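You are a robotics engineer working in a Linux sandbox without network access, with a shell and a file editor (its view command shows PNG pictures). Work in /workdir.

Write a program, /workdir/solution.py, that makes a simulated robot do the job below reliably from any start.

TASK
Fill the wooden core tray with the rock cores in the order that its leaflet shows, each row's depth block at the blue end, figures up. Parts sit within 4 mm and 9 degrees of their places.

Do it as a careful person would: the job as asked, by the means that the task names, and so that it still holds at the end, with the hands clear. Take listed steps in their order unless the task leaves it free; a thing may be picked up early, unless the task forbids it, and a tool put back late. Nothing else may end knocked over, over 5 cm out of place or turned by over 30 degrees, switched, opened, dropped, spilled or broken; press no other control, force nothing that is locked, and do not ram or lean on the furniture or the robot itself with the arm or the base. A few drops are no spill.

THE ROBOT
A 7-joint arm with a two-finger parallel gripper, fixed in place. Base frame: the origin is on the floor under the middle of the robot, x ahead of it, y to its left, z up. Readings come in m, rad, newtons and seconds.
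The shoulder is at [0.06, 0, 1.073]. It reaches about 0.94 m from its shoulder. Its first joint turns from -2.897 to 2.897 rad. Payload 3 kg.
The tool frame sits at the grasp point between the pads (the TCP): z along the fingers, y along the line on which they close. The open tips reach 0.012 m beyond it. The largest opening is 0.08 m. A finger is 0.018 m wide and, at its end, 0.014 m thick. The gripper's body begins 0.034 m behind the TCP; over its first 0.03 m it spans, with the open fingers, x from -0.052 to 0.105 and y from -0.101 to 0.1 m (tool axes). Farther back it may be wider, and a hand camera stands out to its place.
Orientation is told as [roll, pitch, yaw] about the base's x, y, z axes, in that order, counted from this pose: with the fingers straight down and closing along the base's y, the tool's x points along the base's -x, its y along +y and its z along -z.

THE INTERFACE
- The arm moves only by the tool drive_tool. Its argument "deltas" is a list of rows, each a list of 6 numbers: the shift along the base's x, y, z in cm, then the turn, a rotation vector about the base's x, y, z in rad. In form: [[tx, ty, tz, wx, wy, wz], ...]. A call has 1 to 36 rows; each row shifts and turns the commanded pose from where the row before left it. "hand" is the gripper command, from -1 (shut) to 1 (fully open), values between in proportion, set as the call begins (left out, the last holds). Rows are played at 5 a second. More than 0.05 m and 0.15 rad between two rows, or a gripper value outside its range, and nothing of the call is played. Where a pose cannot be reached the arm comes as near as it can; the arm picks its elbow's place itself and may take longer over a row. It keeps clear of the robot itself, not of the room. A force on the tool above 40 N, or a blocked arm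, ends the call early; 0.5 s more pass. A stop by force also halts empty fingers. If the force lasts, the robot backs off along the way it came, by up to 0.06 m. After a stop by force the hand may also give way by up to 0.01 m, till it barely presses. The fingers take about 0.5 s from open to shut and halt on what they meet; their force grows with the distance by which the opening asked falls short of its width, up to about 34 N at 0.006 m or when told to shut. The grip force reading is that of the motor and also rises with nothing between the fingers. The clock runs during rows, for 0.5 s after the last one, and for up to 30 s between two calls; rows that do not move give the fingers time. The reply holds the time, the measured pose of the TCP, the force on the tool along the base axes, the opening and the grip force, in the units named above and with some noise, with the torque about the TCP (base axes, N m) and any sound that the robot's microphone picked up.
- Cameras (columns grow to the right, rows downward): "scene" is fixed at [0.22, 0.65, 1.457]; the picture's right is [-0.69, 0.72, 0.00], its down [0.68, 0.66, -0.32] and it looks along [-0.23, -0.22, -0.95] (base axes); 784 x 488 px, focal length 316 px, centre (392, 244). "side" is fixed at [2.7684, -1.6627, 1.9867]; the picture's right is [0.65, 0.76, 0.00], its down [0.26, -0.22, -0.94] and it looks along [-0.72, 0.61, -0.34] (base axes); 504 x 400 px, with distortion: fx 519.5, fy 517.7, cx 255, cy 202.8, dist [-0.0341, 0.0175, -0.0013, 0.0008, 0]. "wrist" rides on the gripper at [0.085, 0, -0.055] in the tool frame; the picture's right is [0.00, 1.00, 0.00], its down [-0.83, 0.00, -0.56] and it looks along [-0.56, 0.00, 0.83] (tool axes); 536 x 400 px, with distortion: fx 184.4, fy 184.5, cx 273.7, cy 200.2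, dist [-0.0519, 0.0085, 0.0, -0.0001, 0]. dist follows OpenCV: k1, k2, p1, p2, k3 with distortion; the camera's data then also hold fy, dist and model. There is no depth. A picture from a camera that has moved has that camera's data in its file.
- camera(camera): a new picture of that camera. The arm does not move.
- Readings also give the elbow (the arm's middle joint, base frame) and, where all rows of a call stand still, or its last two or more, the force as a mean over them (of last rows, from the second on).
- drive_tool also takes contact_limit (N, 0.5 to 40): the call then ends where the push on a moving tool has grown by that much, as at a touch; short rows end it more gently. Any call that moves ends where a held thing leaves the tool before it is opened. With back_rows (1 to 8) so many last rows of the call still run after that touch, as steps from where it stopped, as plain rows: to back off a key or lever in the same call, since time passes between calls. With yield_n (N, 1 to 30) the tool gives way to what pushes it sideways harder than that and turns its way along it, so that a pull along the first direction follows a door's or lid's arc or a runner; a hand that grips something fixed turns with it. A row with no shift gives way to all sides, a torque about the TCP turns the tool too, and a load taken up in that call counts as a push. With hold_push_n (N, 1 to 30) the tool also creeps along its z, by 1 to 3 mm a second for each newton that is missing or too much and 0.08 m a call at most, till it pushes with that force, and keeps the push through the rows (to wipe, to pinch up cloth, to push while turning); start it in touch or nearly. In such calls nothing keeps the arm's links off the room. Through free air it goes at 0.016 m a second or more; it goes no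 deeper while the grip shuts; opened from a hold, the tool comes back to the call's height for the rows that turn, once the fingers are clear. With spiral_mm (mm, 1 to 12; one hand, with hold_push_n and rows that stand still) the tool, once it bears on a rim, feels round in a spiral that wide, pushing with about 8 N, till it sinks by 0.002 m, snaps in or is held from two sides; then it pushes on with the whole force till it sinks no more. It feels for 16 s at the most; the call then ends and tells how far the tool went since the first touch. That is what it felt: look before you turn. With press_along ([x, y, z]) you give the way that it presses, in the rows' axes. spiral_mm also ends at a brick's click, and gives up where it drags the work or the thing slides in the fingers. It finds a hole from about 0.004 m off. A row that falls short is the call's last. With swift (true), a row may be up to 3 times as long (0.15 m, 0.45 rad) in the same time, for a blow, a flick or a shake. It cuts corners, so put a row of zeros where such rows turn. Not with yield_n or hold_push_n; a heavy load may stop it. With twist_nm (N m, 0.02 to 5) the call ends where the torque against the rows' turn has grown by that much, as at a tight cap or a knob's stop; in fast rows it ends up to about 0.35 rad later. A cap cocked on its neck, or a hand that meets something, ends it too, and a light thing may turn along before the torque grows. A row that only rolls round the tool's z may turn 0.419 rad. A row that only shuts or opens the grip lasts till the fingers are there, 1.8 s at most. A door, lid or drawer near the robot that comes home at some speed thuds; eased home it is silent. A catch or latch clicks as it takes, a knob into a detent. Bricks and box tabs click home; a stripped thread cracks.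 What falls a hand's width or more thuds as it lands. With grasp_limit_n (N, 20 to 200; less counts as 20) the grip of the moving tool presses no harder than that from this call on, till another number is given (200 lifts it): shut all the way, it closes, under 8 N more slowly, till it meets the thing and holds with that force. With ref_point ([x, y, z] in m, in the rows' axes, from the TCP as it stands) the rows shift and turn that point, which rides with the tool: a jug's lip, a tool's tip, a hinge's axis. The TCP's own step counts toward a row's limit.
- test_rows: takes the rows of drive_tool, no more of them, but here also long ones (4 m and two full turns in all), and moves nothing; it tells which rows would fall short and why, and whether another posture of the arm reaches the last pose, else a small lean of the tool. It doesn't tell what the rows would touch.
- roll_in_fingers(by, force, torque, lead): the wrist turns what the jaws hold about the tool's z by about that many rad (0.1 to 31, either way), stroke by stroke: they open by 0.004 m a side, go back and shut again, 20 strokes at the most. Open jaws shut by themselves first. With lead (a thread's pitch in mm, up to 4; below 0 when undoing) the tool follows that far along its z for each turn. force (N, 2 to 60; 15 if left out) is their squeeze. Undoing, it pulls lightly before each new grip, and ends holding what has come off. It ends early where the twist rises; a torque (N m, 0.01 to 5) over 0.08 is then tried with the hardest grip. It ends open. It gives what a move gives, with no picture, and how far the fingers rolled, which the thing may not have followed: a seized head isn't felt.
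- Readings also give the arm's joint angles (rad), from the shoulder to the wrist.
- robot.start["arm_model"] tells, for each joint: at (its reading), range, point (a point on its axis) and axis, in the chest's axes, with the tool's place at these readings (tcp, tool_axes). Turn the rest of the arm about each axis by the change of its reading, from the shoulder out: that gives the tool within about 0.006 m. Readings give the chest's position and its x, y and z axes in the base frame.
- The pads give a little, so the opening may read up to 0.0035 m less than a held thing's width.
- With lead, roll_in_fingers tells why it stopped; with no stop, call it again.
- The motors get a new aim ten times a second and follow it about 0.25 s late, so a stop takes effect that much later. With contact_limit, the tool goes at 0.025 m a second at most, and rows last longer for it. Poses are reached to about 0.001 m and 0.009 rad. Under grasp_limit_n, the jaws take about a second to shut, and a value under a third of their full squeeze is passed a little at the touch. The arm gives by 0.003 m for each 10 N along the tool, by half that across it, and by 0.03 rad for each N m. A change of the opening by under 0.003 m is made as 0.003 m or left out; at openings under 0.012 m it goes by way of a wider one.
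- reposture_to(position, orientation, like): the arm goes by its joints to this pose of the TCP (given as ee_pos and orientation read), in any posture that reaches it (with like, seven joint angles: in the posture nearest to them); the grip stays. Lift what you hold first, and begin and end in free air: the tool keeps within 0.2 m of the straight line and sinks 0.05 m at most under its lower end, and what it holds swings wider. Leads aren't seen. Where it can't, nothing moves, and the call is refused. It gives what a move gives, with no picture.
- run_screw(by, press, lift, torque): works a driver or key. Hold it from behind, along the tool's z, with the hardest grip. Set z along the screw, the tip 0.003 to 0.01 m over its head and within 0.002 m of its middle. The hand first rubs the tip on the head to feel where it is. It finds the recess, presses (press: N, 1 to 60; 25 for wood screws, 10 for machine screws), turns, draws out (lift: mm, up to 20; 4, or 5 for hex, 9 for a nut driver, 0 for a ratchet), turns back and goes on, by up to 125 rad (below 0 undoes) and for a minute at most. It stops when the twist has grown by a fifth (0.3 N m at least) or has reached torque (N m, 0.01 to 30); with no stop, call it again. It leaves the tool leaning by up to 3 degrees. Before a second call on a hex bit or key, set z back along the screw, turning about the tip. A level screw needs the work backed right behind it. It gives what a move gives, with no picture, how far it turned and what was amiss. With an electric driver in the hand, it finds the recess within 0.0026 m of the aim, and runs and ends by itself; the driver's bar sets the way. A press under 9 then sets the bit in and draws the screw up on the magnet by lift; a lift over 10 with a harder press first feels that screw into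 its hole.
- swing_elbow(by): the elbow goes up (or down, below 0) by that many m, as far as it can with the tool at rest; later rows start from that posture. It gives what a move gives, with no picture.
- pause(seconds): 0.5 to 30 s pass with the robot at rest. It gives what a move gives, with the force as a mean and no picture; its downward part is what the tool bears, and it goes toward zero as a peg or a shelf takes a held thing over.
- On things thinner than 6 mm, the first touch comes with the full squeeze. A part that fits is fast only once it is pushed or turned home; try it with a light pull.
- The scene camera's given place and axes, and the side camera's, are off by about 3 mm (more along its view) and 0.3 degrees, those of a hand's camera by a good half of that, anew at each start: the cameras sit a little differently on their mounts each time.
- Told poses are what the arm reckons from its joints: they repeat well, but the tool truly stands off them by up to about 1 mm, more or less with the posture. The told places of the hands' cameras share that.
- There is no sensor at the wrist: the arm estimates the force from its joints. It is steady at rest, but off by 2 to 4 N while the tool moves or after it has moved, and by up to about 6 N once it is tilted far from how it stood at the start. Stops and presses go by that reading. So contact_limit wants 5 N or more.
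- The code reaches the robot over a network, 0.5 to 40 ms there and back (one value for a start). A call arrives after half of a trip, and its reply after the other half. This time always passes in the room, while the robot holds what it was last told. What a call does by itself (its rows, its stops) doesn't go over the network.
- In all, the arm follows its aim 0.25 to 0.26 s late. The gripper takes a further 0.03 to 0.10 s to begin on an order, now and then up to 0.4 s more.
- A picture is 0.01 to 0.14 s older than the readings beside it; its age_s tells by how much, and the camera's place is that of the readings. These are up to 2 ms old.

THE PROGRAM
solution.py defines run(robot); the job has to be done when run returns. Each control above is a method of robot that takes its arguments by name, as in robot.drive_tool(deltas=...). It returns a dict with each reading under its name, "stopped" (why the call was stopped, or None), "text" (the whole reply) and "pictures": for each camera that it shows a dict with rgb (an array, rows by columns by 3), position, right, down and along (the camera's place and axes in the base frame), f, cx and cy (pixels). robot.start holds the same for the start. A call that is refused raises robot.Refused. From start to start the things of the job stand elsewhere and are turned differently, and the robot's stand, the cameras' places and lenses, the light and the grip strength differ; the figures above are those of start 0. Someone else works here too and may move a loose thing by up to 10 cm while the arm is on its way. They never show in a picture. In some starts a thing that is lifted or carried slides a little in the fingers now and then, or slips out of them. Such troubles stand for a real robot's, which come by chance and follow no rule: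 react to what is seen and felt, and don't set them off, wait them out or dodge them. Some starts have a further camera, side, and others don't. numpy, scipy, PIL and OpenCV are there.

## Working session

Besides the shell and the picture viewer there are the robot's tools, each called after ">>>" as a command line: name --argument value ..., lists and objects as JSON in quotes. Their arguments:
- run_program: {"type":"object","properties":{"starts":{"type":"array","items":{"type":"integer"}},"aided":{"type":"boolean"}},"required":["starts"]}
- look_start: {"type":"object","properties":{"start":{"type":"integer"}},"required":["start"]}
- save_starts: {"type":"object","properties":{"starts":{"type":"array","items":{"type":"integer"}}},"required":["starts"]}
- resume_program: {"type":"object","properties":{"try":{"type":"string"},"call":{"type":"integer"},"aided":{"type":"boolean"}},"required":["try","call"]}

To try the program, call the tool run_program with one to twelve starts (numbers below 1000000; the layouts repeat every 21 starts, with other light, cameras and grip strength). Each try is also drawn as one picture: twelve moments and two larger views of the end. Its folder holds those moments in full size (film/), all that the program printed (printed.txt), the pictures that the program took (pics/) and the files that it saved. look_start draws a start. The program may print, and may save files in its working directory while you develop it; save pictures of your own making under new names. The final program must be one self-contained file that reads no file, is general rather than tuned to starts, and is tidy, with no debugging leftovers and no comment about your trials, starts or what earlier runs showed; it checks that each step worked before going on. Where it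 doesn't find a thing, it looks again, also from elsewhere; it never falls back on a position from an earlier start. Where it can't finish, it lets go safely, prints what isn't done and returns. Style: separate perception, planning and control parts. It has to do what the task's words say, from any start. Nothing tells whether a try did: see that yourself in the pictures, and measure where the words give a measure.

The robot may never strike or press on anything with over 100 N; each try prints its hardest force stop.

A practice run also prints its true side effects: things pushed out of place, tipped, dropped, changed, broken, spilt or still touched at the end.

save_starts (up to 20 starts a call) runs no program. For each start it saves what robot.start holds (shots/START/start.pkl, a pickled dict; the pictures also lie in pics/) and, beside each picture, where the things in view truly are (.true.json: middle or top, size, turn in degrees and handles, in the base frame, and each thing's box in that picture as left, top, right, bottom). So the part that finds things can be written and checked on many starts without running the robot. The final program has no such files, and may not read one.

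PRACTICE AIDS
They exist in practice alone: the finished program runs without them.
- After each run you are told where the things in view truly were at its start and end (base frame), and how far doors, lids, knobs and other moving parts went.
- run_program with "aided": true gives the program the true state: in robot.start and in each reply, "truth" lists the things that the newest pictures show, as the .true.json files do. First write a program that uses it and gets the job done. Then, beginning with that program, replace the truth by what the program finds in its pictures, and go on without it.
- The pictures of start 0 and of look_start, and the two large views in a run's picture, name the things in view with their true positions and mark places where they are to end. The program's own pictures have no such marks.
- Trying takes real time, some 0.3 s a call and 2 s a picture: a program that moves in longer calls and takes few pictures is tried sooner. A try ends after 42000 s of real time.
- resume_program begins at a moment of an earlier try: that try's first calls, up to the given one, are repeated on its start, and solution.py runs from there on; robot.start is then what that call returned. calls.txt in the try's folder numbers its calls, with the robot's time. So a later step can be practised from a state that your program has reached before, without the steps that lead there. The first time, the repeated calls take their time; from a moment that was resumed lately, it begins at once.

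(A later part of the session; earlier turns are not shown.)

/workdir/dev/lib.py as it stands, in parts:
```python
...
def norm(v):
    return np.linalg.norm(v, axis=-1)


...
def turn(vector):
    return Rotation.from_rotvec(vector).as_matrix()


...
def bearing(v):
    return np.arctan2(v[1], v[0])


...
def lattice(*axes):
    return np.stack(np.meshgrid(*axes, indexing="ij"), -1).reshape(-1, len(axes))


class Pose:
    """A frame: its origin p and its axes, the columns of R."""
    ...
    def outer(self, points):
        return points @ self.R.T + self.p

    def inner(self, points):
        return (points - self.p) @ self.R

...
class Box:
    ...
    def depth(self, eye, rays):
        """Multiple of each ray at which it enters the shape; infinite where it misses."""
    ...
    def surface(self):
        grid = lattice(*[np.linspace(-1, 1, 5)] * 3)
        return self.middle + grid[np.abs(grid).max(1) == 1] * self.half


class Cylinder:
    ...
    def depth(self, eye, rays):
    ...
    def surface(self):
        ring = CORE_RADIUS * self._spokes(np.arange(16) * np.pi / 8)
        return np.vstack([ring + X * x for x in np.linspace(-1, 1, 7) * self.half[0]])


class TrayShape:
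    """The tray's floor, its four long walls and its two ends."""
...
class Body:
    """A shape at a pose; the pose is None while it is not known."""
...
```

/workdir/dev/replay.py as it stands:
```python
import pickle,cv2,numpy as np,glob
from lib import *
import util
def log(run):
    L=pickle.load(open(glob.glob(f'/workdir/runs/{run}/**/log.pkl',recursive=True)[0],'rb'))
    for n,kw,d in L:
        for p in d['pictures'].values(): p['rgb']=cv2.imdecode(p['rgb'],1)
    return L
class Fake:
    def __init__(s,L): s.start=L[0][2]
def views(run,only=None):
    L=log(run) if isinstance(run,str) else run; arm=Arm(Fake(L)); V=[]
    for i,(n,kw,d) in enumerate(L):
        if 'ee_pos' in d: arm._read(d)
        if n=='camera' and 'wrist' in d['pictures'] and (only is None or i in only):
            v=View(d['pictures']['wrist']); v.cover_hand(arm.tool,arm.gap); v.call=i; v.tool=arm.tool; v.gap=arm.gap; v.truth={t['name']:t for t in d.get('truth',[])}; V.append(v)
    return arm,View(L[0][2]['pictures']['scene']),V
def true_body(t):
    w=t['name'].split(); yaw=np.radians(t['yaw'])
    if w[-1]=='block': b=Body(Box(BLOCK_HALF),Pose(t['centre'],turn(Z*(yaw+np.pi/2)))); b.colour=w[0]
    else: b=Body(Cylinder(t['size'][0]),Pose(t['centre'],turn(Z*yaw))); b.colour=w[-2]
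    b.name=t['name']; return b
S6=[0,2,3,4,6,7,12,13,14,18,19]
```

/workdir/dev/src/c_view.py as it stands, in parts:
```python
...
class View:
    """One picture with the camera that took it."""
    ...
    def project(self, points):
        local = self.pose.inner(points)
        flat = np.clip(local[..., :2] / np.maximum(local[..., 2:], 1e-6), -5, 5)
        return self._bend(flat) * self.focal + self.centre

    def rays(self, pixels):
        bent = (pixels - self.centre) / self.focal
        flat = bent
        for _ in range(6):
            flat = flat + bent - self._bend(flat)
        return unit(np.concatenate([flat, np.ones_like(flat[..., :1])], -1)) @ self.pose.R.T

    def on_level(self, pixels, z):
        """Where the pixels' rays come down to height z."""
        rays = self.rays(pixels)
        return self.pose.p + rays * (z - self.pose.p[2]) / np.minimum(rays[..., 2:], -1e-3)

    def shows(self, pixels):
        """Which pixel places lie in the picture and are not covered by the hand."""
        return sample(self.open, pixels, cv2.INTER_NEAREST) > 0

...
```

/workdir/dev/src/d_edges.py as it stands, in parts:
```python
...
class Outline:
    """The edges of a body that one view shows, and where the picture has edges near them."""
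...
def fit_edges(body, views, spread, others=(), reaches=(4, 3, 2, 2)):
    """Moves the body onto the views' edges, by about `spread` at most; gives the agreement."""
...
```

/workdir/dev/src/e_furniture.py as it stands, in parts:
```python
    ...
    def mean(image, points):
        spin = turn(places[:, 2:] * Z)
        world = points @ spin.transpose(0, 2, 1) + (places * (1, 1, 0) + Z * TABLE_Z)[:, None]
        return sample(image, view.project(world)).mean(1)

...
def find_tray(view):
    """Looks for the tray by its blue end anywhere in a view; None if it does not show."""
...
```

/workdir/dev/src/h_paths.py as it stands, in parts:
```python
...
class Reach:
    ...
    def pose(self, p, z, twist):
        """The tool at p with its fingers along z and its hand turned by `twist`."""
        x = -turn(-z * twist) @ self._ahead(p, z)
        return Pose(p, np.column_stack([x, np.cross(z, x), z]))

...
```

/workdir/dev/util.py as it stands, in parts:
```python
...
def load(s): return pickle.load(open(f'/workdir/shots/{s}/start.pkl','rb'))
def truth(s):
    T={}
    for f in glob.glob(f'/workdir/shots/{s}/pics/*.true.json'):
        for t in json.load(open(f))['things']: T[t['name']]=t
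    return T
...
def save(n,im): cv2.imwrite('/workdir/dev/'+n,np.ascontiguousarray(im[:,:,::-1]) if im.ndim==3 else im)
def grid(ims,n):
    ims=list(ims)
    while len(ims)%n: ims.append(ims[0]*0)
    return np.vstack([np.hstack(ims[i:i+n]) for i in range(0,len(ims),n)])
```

View /workdir/dev/t.png

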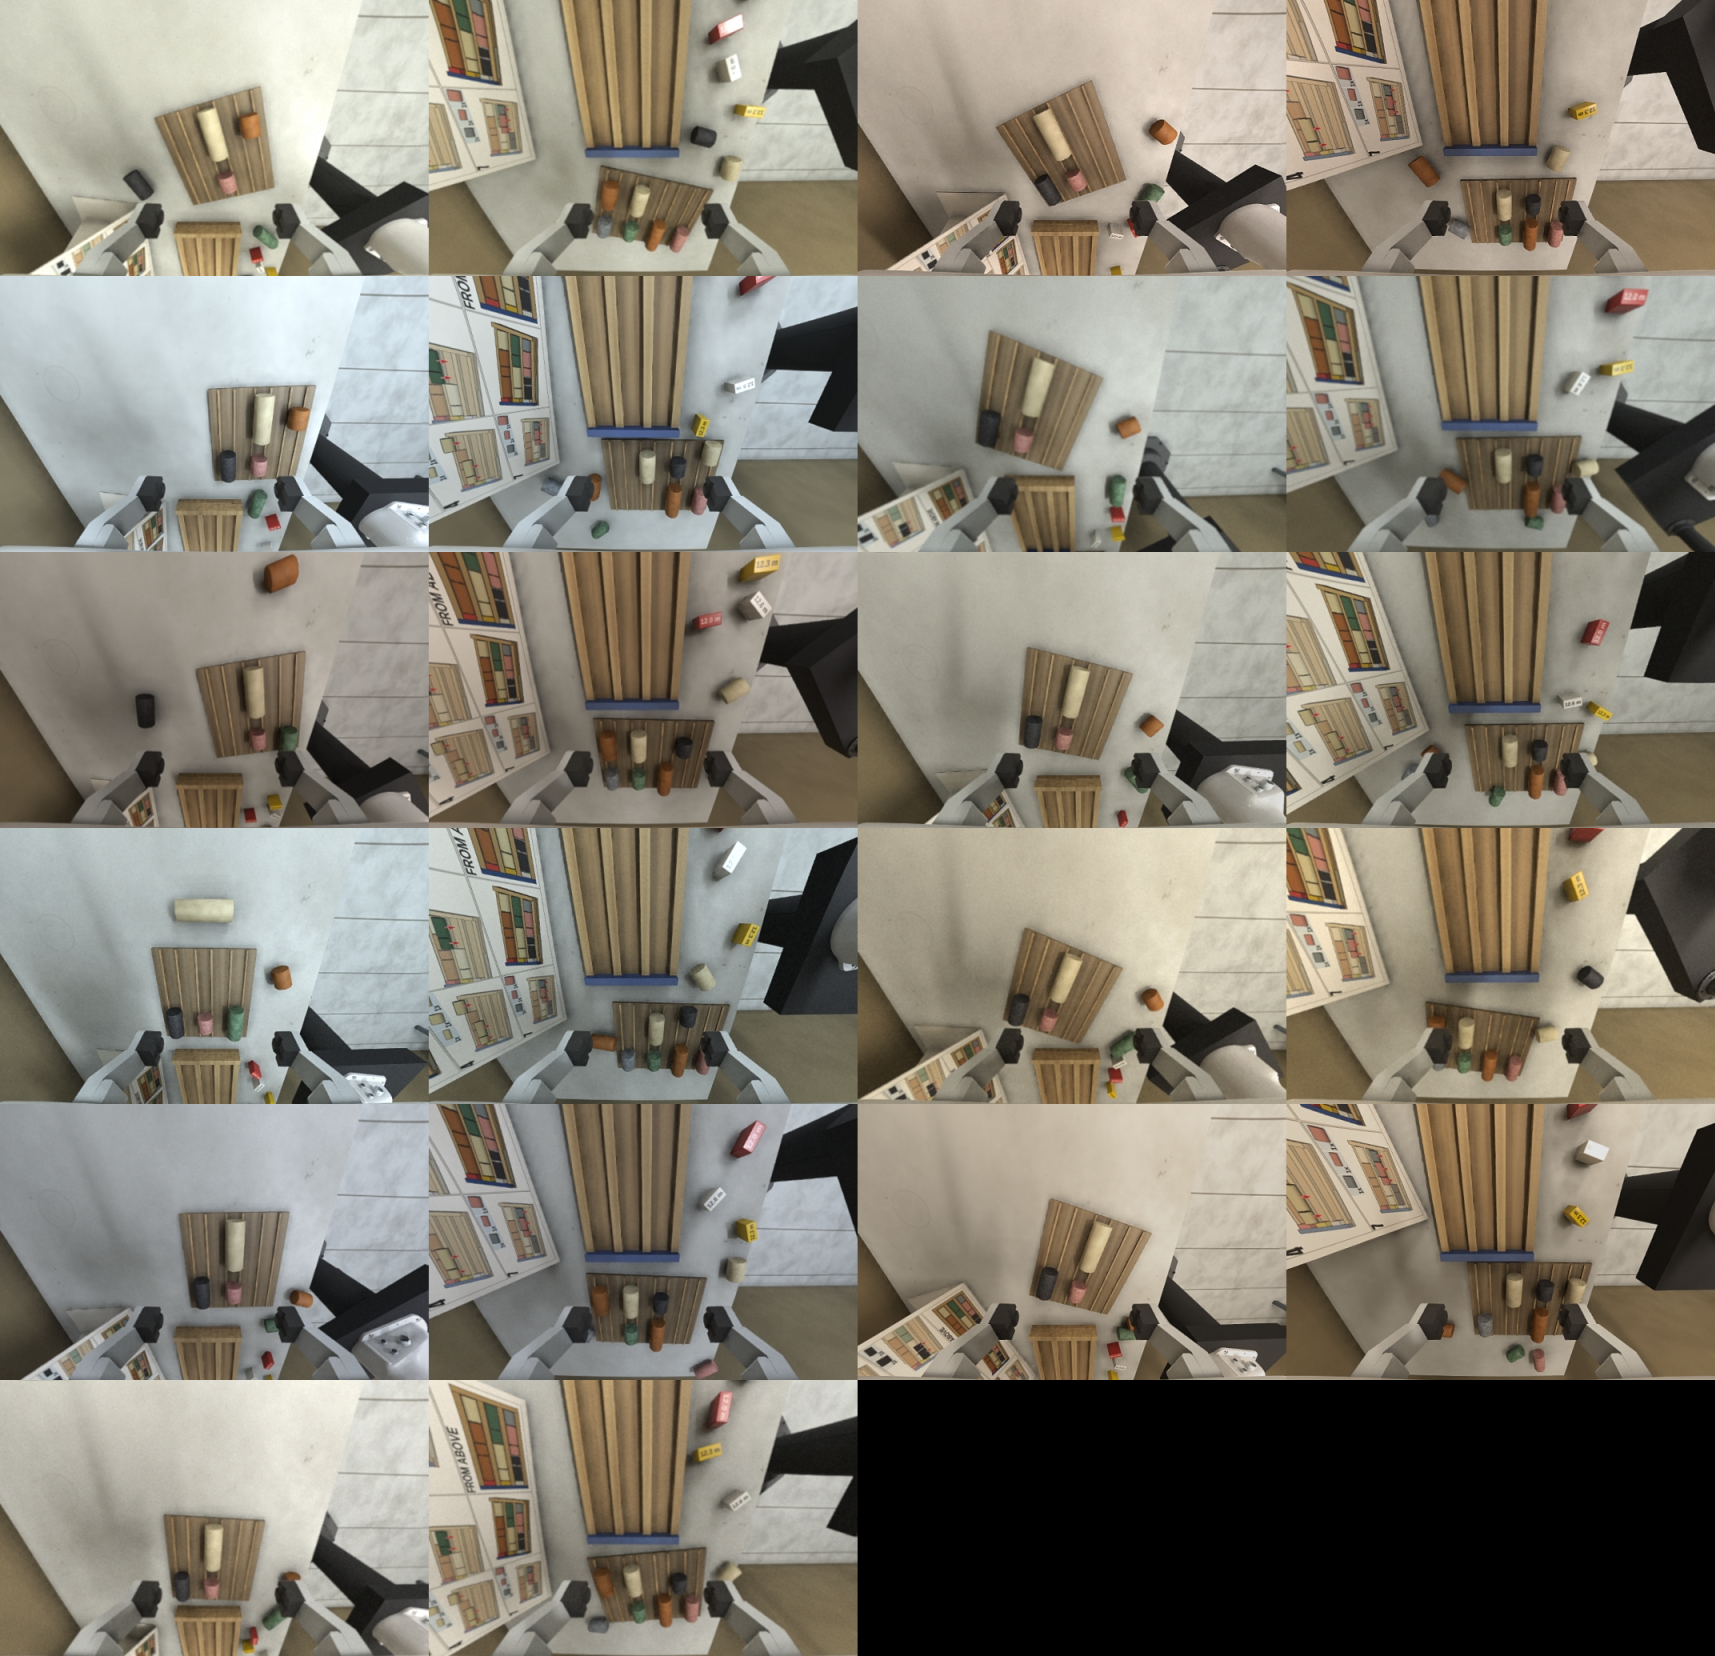

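```bash
cd /workdir/dev && cat > colours.py <<'EOF'
from replay import *
cal=pickle.load(open('cal6.pkl','rb'))
D={};TB={}
for s in S6:
    arm,sc,V=views(f'006_start{s}')
    tp,tR,mp,mR=cal[s]; tray=Body(TrayShape(),Pose(tp,tR))
    for v in V: v.pose=v.told@Pose(mp,mR)
    B=[true_body(t) for t in util.truth(s).values()]
    o=[]
    for b in B:
        p0=b.pose
        vs=sorted([v for v in V if v.shows(v.project(b.pose.outer(b.shape.surface()))).mean()>.7],key=lambda v:norm(v.pose.p-b.pose.p))[:4]
        if not vs: o.append('--');continue
        a=fit_edges(b,vs,np.array([.002,.002,.002,0,.2*isinstance(b.shape,Cylinder),.05]),[c for c in B if c is not b]+[tray],reaches=(3,2,2))
        o.append('%s%d %.1f %.2f'%(b.colour[:2],len(vs),norm(b.pose.p-p0.p)*1000,a)); b.pose=Pose(p0.p,b.pose.R)
    print(s,'|'.join(o)); TB[s]={b.name:(b.pose.p,b.pose.R) for b in B}
    W=[]
    for v in V:
        px=lattice(np.arange(400),np.arange(536))[:,::-1].reshape(400,536,2).astype(float)
        r=v.rays(px); g=tray.pose.inner(v.on_level(px,.74))
        dep=np.array([b.depth(v.pose.p,r) for b in B+[tray]]); lab=np.where(np.isfinite(dep.min(0)),dep.argmin(0),-1)
        ontab=(abs(g[...,0]+.05)<.58)&(g[...,1]>-.24)&(g[...,1]<.12)&(v.open>0)
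        rgb=cv2.GaussianBlur(v.rgb,(0,0),.8)
        neutral=ontab&(lab==-1)&(v.blueness>np.percentile(v.blueness[ontab&(lab==-1)],85)-.1)
        w=np.median(rgb[neutral],0); hb=np.median(rgb[365:395,100:440].reshape(-1,3),0); W.append(np.r_[w[1],np.log(w[[0,2]]/w[1])*100,hb[1],np.log(hb[[0,2]]/hb[1])*100])
        for i,b in enumerate(B):
            m=cv2.erode(((lab==i)&(v.open>0)).astype(np.uint8),np.ones((5,5)))>0
            D.setdefault(b.colour,[]).append(rgb[m]/w)
        m=(cv2.erode(((lab==-1)|(lab==len(B))).astype(np.uint8),np.ones((5,5)))>0)&ontab
        D.setdefault('bg',[]).append((rgb[m]/w)[::7])
    W=np.array(W);print('    white',W.mean(0).round(1),W.std(0).round(1))
pickle.dump({k:np.vstack(v) for k,v in D.items()},open('col.pkl','wb'));pickle.dump(TB,open('tb6.pkl','wb'))
EOF
python3 colours.py; cat > colplot.py <<'EOF'
import pickle,numpy as np,cv2,util
D=pickle.load(open('col.pkl','rb'))
C=dict(bg=(120,120,120),sandstone=(255,120,0),limestone=(255,255,150),schist=(0,255,0),basalt=(160,0,255),granite=(255,130,200),gneiss=(0,160,255),red=(255,0,0),yellow=(255,255,0),white=(255,255,255))
ims=[]
for ax in (0,1):
    im=np.zeros((800,800,3),np.uint8)
    for k,c in C.items():
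        l=np.log(D[k]+.05); a=l[:,0]-l[:,1]; b=l[:,1]-l[:,2]; L=l.mean(1)
        x=(b+.4)/2*800; y=(800-(a+.5)/2*800) if ax==0 else (800-(L+2.4)/3.2*800)
        h=cv2.GaussianBlur(np.histogram2d(y,x,800,[[0,800]]*2)[0],(0,0),3)
        if k=='bg': im[:]=np.clip(np.log1p(h*20)*16,0,255)[...,None];continue
        s=np.sort(h.ravel());cs=np.cumsum(s)/s.sum()
        for q in (.05,.4):
            cv2.drawContours(im,cv2.findContours((h>s[np.searchsorted(cs,q)]).astype(np.uint8),1,1)[0],-1,c,1)
    for t in np.arange(-.4,1.6,.2): cv2.putText(im,'%.1f'%t,(int((t+.4)*400),795),0,.4,(255,255,255)); 
    for t in (np.arange(-.4,1.5,.2) if ax==0 else np.arange(-2.4,.8,.4)): cv2.putText(im,'_%.1f'%t,(0,int(800-(t+.5)*400 if ax==0 else 800-(t+2.4)*250)),0,.4,(255,255,255))
    ims.append(im)
util.save('t.png',np.hstack(ims))
EOF
python3 colplot.py
```

```text
0 re4 0.3 0.70|sa3 1.4 0.75|sa1 1.4 0.78|sa4 1.2 0.76|li4 1.0 0.78|ye3 0.8 0.66|li3 1.3 0.73|li1 1.5 0.83|sc3 1.5 0.71|sc4 1.0 0.74|wh4 0.6 0.74|ba4 2.1 0.74|ba4 1.3 0.58|gr4 0.4 0.80|gr2 1.3 0.88|gn3 1.9 0.78
    white [193.3   0.2  -8.7 193.4   1.9  -9.2] [24.4  0.2  0.5 26.2  1.6  3.2]
2 re3 0.3 0.85|sa2 1.6 0.83|sa1 1.0 0.75|sa4 1.2 0.79|li4 0.5 0.83|ye4 1.1 0.89|li4 0.6 0.81|li1 2.1 0.93|sc3 0.7 0.80|sc2 2.1 0.86|wh4 1.1 0.91|ba4 1.5 0.82|ba4 1.1 0.81|gr4 1.0 0.81|gr2 1.6 0.93|gn3 1.1 0.84
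    white [162.3   7.5  -9.5 159.6   9.3 -10.4] [12.   0.3  0.6 21.6  1.4  3. ]
3 re4 0.3 0.65|sa3 1.0 0.78|sa1 1.7 0.89|sa4 1.7 0.78|li4 0.6 0.81|ye4 1.2 0.73|li4 1.3 0.74|li1 1.5 0.94|sc2 1.5 0.83|sc4 0.9 0.84|wh3 0.7 0.79|ba4 2.1 0.78|ba4 2.2 0.78|gr3 1.5 0.86|gr2 1.0 0.85|gn3 1.2 0.87
    white [191.1  -5.5   1.3 184.7  -3.7   1.1] [11.7  0.1  0.2 36.7  1.7  3.1]
4 re4 0.7 0.56|sa3 0.9 0.81|sa2 2.1 0.63|sa4 1.2 0.73|li4 0.6 0.73|ye4 1.8 0.57|li1 1.7 0.61|li2 1.3 0.80|sc2 1.4 0.62|sc4 2.0 0.69|wh4 0.8 0.64|ba4 1.1 0.69|ba4 2.4 0.62|gr4 0.4 0.75|gr2 0.4 0.73|gn3 1.6 0.74
    white [167.3  -1.4  -5.3 170.1   0.7  -6.2] [19.6  0.4  0.8 30.9  1.9  3.5]
6 re4 1.4 0.61|sa3 2.3 0.81|sa1 1.6 0.60|sa4 1.1 0.78|li4 1.4 0.83|ye4 1.5 0.74|li1 0.7 0.73|li1 0.5 0.92|sc3 1.4 0.76|sc1 0.8 0.77|wh4 0.8 0.79|ba4 1.3 0.71|ba4 2.7 0.75|gr3 1.8 0.76|gr1 1.2 0.85|gn3 1.9 0.80
    white [142.2   4.8  -7.3 132.4   6.9  -8.4] [13.6  0.2  0.6 24.   1.9  3.3]
7 re4 1.4 0.78|sa2 2.1 0.80|sa2 2.6 0.85|sa4 1.6 0.72|li4 1.2 0.88|ye1 0.9 0.82|li1 1.6 0.87|li1 0.9 0.94|sc2 1.3 0.76|sc2 1.6 0.77|wh4 1.4 0.88|ba4 0.7 0.79|ba4 2.0 0.77|gr4 0.4 0.82|gr1 1.1 0.80|gn3 1.5 0.83
    white [ 1.375e+02  1.000e-01 -4.900e+00  1.411e+02  3.900e+00 -9.600e+00] [28.2  5.  11.1 25.   2.   3.5]
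12 re4 0.5 0.78|sa2 1.8 0.82|sa2 1.3 0.75|sa4 1.2 0.79|li4 1.1 0.89|ye3 1.3 0.80|li4 1.2 0.75|li1 2.2 0.90|sc3 1.8 0.84|sc3 1.0 0.81|wh4 1.2 0.83|ba4 1.2 0.82|ba4 2.5 0.81|gr4 1.2 0.83|gr1 0.6 0.82|gn2 1.8 0.87
    white [163.8  -5.4  -0.7 166.1  -3.6  -1.1] [27.   0.3  0.8 32.   1.7  3.4]
13 re4 1.2 0.61|sa2 0.9 0.86|sa2 1.1 0.56|sa4 1.9 0.78|li4 1.5 0.86|ye4 1.2 0.60|li4 1.4 0.73|li1 1.2 0.91|sc3 1.9 0.78|sc3 1.8 0.84|wh4 1.0 0.78|ba4 1.1 0.76|ba2 1.7 0.56|gr4 1.7 0.82|gr3 1.9 0.80|gn3 1.1 0.86
    white [159.6   5.3 -14.1 147.5   7.4 -15.2] [14.7  0.3  0.8 21.   1.8  3.5]
14 re4 0.6 0.66|sa3 1.1 0.76|sa2 1.9 0.71|sa4 1.2 0.86|li4 0.9 0.87|ye2 0.5 0.74|li3 0.8 0.84|li1 0.7 0.95|sc2 2.1 0.79|sc3 0.8 0.79|wh4 0.6 0.77|ba4 0.9 0.77|ba4 1.8 0.77|gr3 0.9 0.80|--|gn3 0.7 0.74
    white [158.4  -2.3   1.5 149.6  -0.3   0.6] [ 7.   0.1  0.2 23.2  1.7  2.9]
18 re4 0.9 0.76|sa3 2.0 0.88|sa3 1.3 0.79|sa4 0.6 0.81|li4 1.3 0.87|ye4 0.9 0.76|li2 0.8 0.87|li1 1.4 0.95|sc2 1.2 0.79|sc3 1.3 0.78|wh4 0.8 0.84|ba4 1.7 0.83|ba4 1.6 0.77|gr4 1.7 0.86|gr2 1.3 0.78|gn4 1.1 0.84
    white [159.4   7.2 -12.3 162.2   8.5 -12.7] [16.2  0.3  0.8 33.8  2.2  3.7]
19 re4 1.5 0.58|sa3 1.6 0.77|sa2 1.7 0.64|sa4 1.4 0.76|li4 0.9 0.84|ye4 1.8 0.50|li1 1.0 0.74|li4 2.4 0.88|sc3 0.7 0.67|sc3 1.1 0.73|wh2 1.6 0.76|ba4 2.1 0.78|ba4 2.1 0.64|gr4 1.6 0.73|gr2 1.6 0.84|gn2 1.3 0.52
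    white [ 1.529e+02 -1.000e-01 -2.600e+00  1.619e+02  3.700e+00 -7.200e+00] [30.7  5.  10.9 30.9  2.1  3.5]
```

View /workdir/dev/t.png

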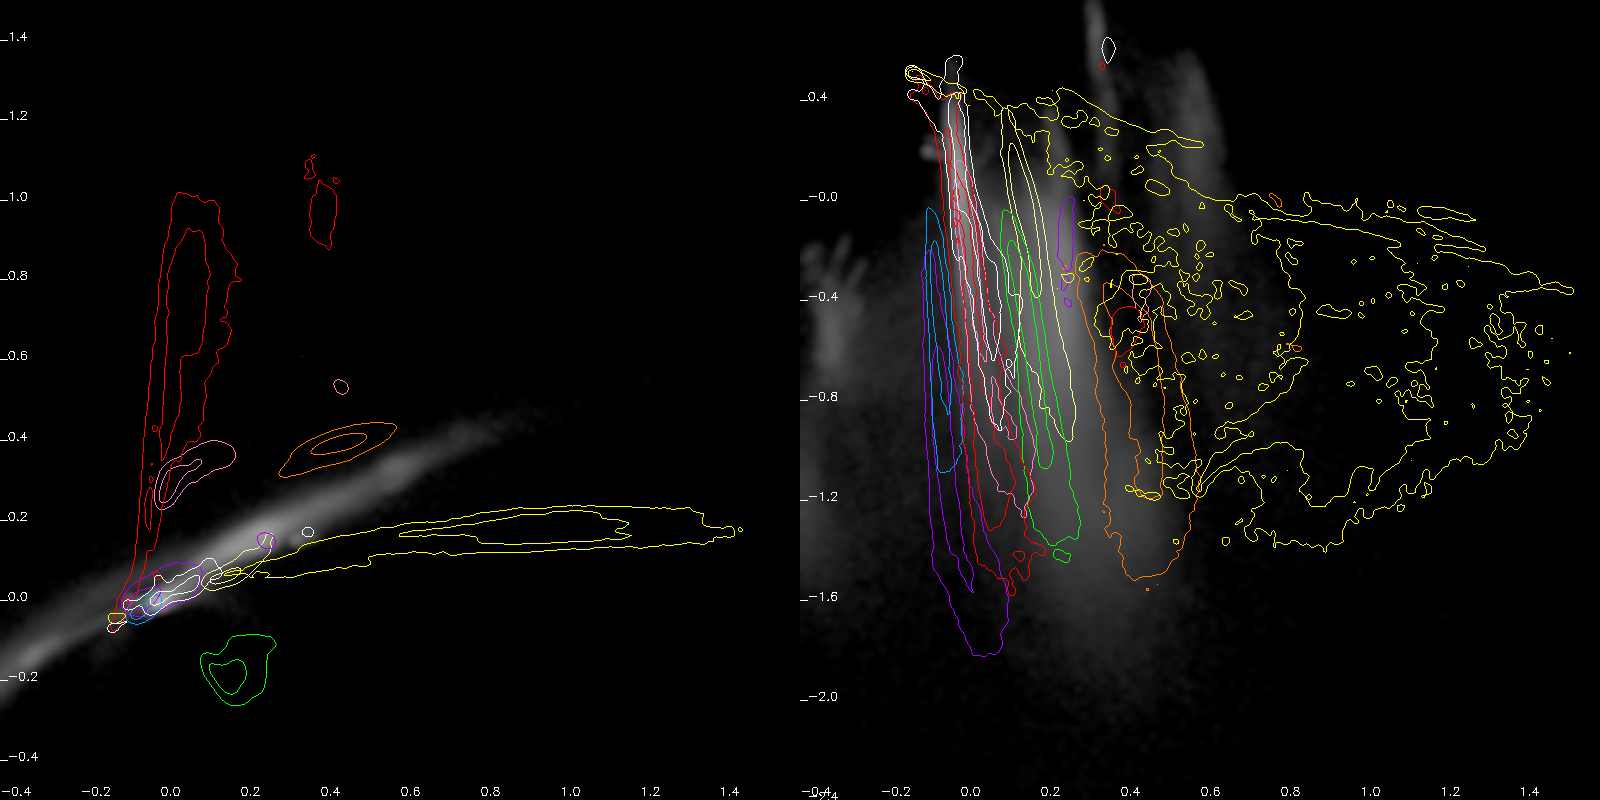

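```bash
cd /workdir/dev && ls ../runs/005_start1/pics/*wrist.png | xargs -n1 basename | tr '\n' ' ' && cat >> replay.py <<'EOF'
def crop(v,bodies,others=(),size=260,margin=1.5,col=((255,0,255),(0,255,255),(0,255,0)),img=None):
    b=bodies[0]; px=v.project(b.pose.outer(b.shape.surface())); c=(px.min(0)+px.max(0))/2; h=np.ptp(px,axis=0).max()*margin
    k=size/h; M=np.array([[k,0,size/2-k*c[0]],[0,k,size/2-k*c[1]]])
    im=cv2.warpAffine(np.clip(v.rgb if img is None else img,0,255).astype(np.uint8),M,(size,size),flags=cv2.INTER_CUBIC)
    for j,b in enumerate(bodies):
        o=Outline(v,b,others,spacing=max(1,9/k))
        for p in o.pixels: cv2.circle(im,tuple(np.round((M[:,:2]@p+M[:,2])*16).astype(int).tolist()),10,col[min(j,len(col)-1)],-1,cv2.LINE_AA,4)
    return im
EOF
python3 -c "
from replay import *
cal=pickle.load(open('cal6.pkl','rb'));TB=pickle.load(open('tb6.pkl','rb'))
ims=[]
for s in (6,12):
    arm,sc,V=views(f'006_start{s}')
    tp,tR,mp,mR=cal[s]
    for v in V: v.pose=v.told@Pose(mp,mR)
    for t in list(util.truth(s).values())[::3]:
        b=true_body(t)
        v=sorted([v for v in V if v.shows(v.project(b.pose.outer(b.shape.surface()))).mean()>.9],key=lambda v:norm(v.pose.p-b.pose.p))[0]
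        ims.append(crop(v,[b],size=268))
a=util.grid(ims,6)
F=sorted(glob.glob('../runs/005_start1/pics/*wrist.png'))
b=util.grid([cv2.imread(F[i])[:,:,::-1] for i in (1,3,4,10,12,18)],3)
util.save('t.png',np.vstack([a,b]))
"
```

```text
000_wrist.png 023_wrist.png 028_wrist.png 032_wrist.png 036_wrist.png 039_wrist.png 043_wrist.png 047_wrist.png 052_wrist.png 056_wrist.png 061_wrist.png 065_wrist.png 069_wrist.png 073_wrist.png 078_wrist.png 081_wrist.png 086_wrist.png 090_wrist.png 095_wrist.png 102_wrist.png 
```

View /workdir/dev/t.png

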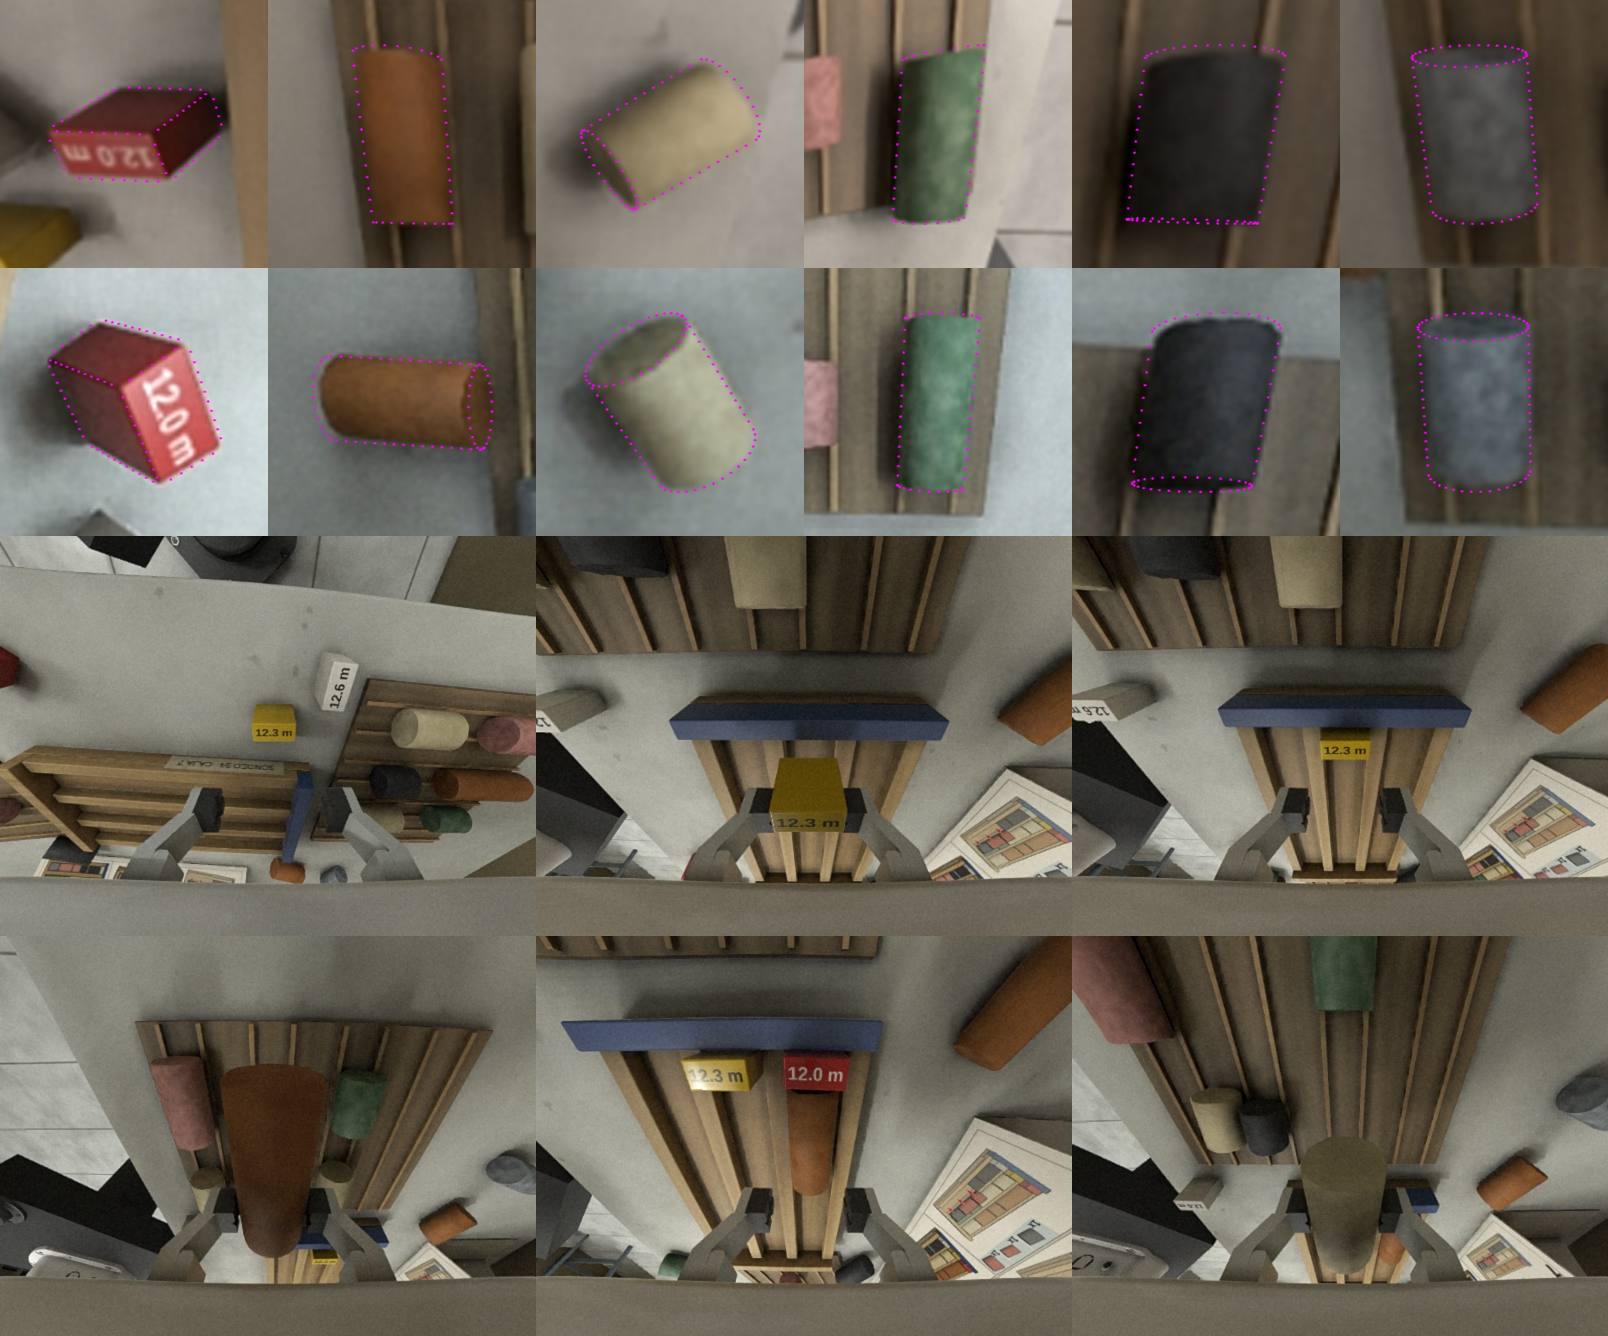

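```bash
cd /workdir/dev && cat > leaf0.py <<'EOF'
from replay import *
from scipy.optimize import least_squares
C={1:[(417,37),(620,9),(580,158),(423,186)],2:[(218,199),(321,58),(384,165),(325,278)],8:[(185,309),(274,110),(357,188),(318,338)],10:[(302,112),(441,58),(470,171),(361,240)],7:[(263,138),(367,181),(333,289),(243,229)],11:[(584,100),(670,207),(549,296),(504,182)]}
def cor(x):
    R=turn(Z*x[2])@turn(X*(np.pi/2-x[3])); P=Pose([x[0],x[1],.743],R)
    return P,P.outer(np.array([[-x[4]/2,x[5],0],[x[4]/2,x[5],0],[x[4]/2,0,0],[-x[4]/2,0,0]]))
ims=[]
for s,c in C.items():
    v=View(util.load(s)['pictures']['scene']); t=find_tray(v); p=t.outer(Y*.2)
    r=least_squares(lambda x:(v.project(cor(x)[1])-c).ravel(),[p[0],p[1],bearing(t.R[:,0]),.4,.4,.3])
    P=cor(r.x)[0]
    print(s,t.inner(P.p).round(3),np.degrees([r.x[2]-bearing(t.R[:,0]),r.x[3]]).round(1),r.x[4:].round(4),abs(r.fun).max().round(1))
for s,c in {0:[(556,242),(8,252)],1:[(197,163),(191,485)],4:[(121,250),(401,486)],7:[(63,230),(531,342)],8:[(311,65),(506,76)],20:[(521,142),(668,431)]}.items():
    v=View(util.load(s)['pictures']['scene']); t=find_tray(v); print(s,t.inner(v.on_level(np.array(c,float),.74))[:,:2].round(3).tolist())
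cal=pickle.load(open('cal6.pkl','rb'))
arm,sc,V=views('006_start12');tp,tR,mp,mR=cal[12]
util.save('t.png',util.grid([v.rgb.astype(np.uint8) for v in V],3))
EOF
python3 leaf0.py
```

```text
1 [0.13  0.201 0.003] [-3.  33.9] [0.4311 0.3012] 1.0
2 [0.033 0.14  0.003] [-1.3 25.5] [0.3827 0.3175] 1.6
8 [-0.063  0.202  0.003] [-3.5 30.7] [0.4233 0.2981] 0.6
10 [0.02  0.206 0.003] [-7.4 31.1] [0.417  0.3061] 1.1
7 [-0.031  0.189  0.003] [ 6.5 30.7] [0.4242 0.306 ] 0.5
11 [-0.132  0.221  0.003] [-2.7 29.8] [0.4229 0.2964] 0.9
0 [[-0.648, -0.254], [0.657, -0.253]]
1 [[-0.646, 0.443], [-0.642, -0.252]]
4 [[-0.642, 0.44], [-0.641, -0.254]]
7 [[-0.665, -0.255], [0.644, 0.441]]
8 [[0.645, 0.438], [0.669, -0.259]]
20 [[-0.648, -0.255], [-0.648, 0.445]]
```

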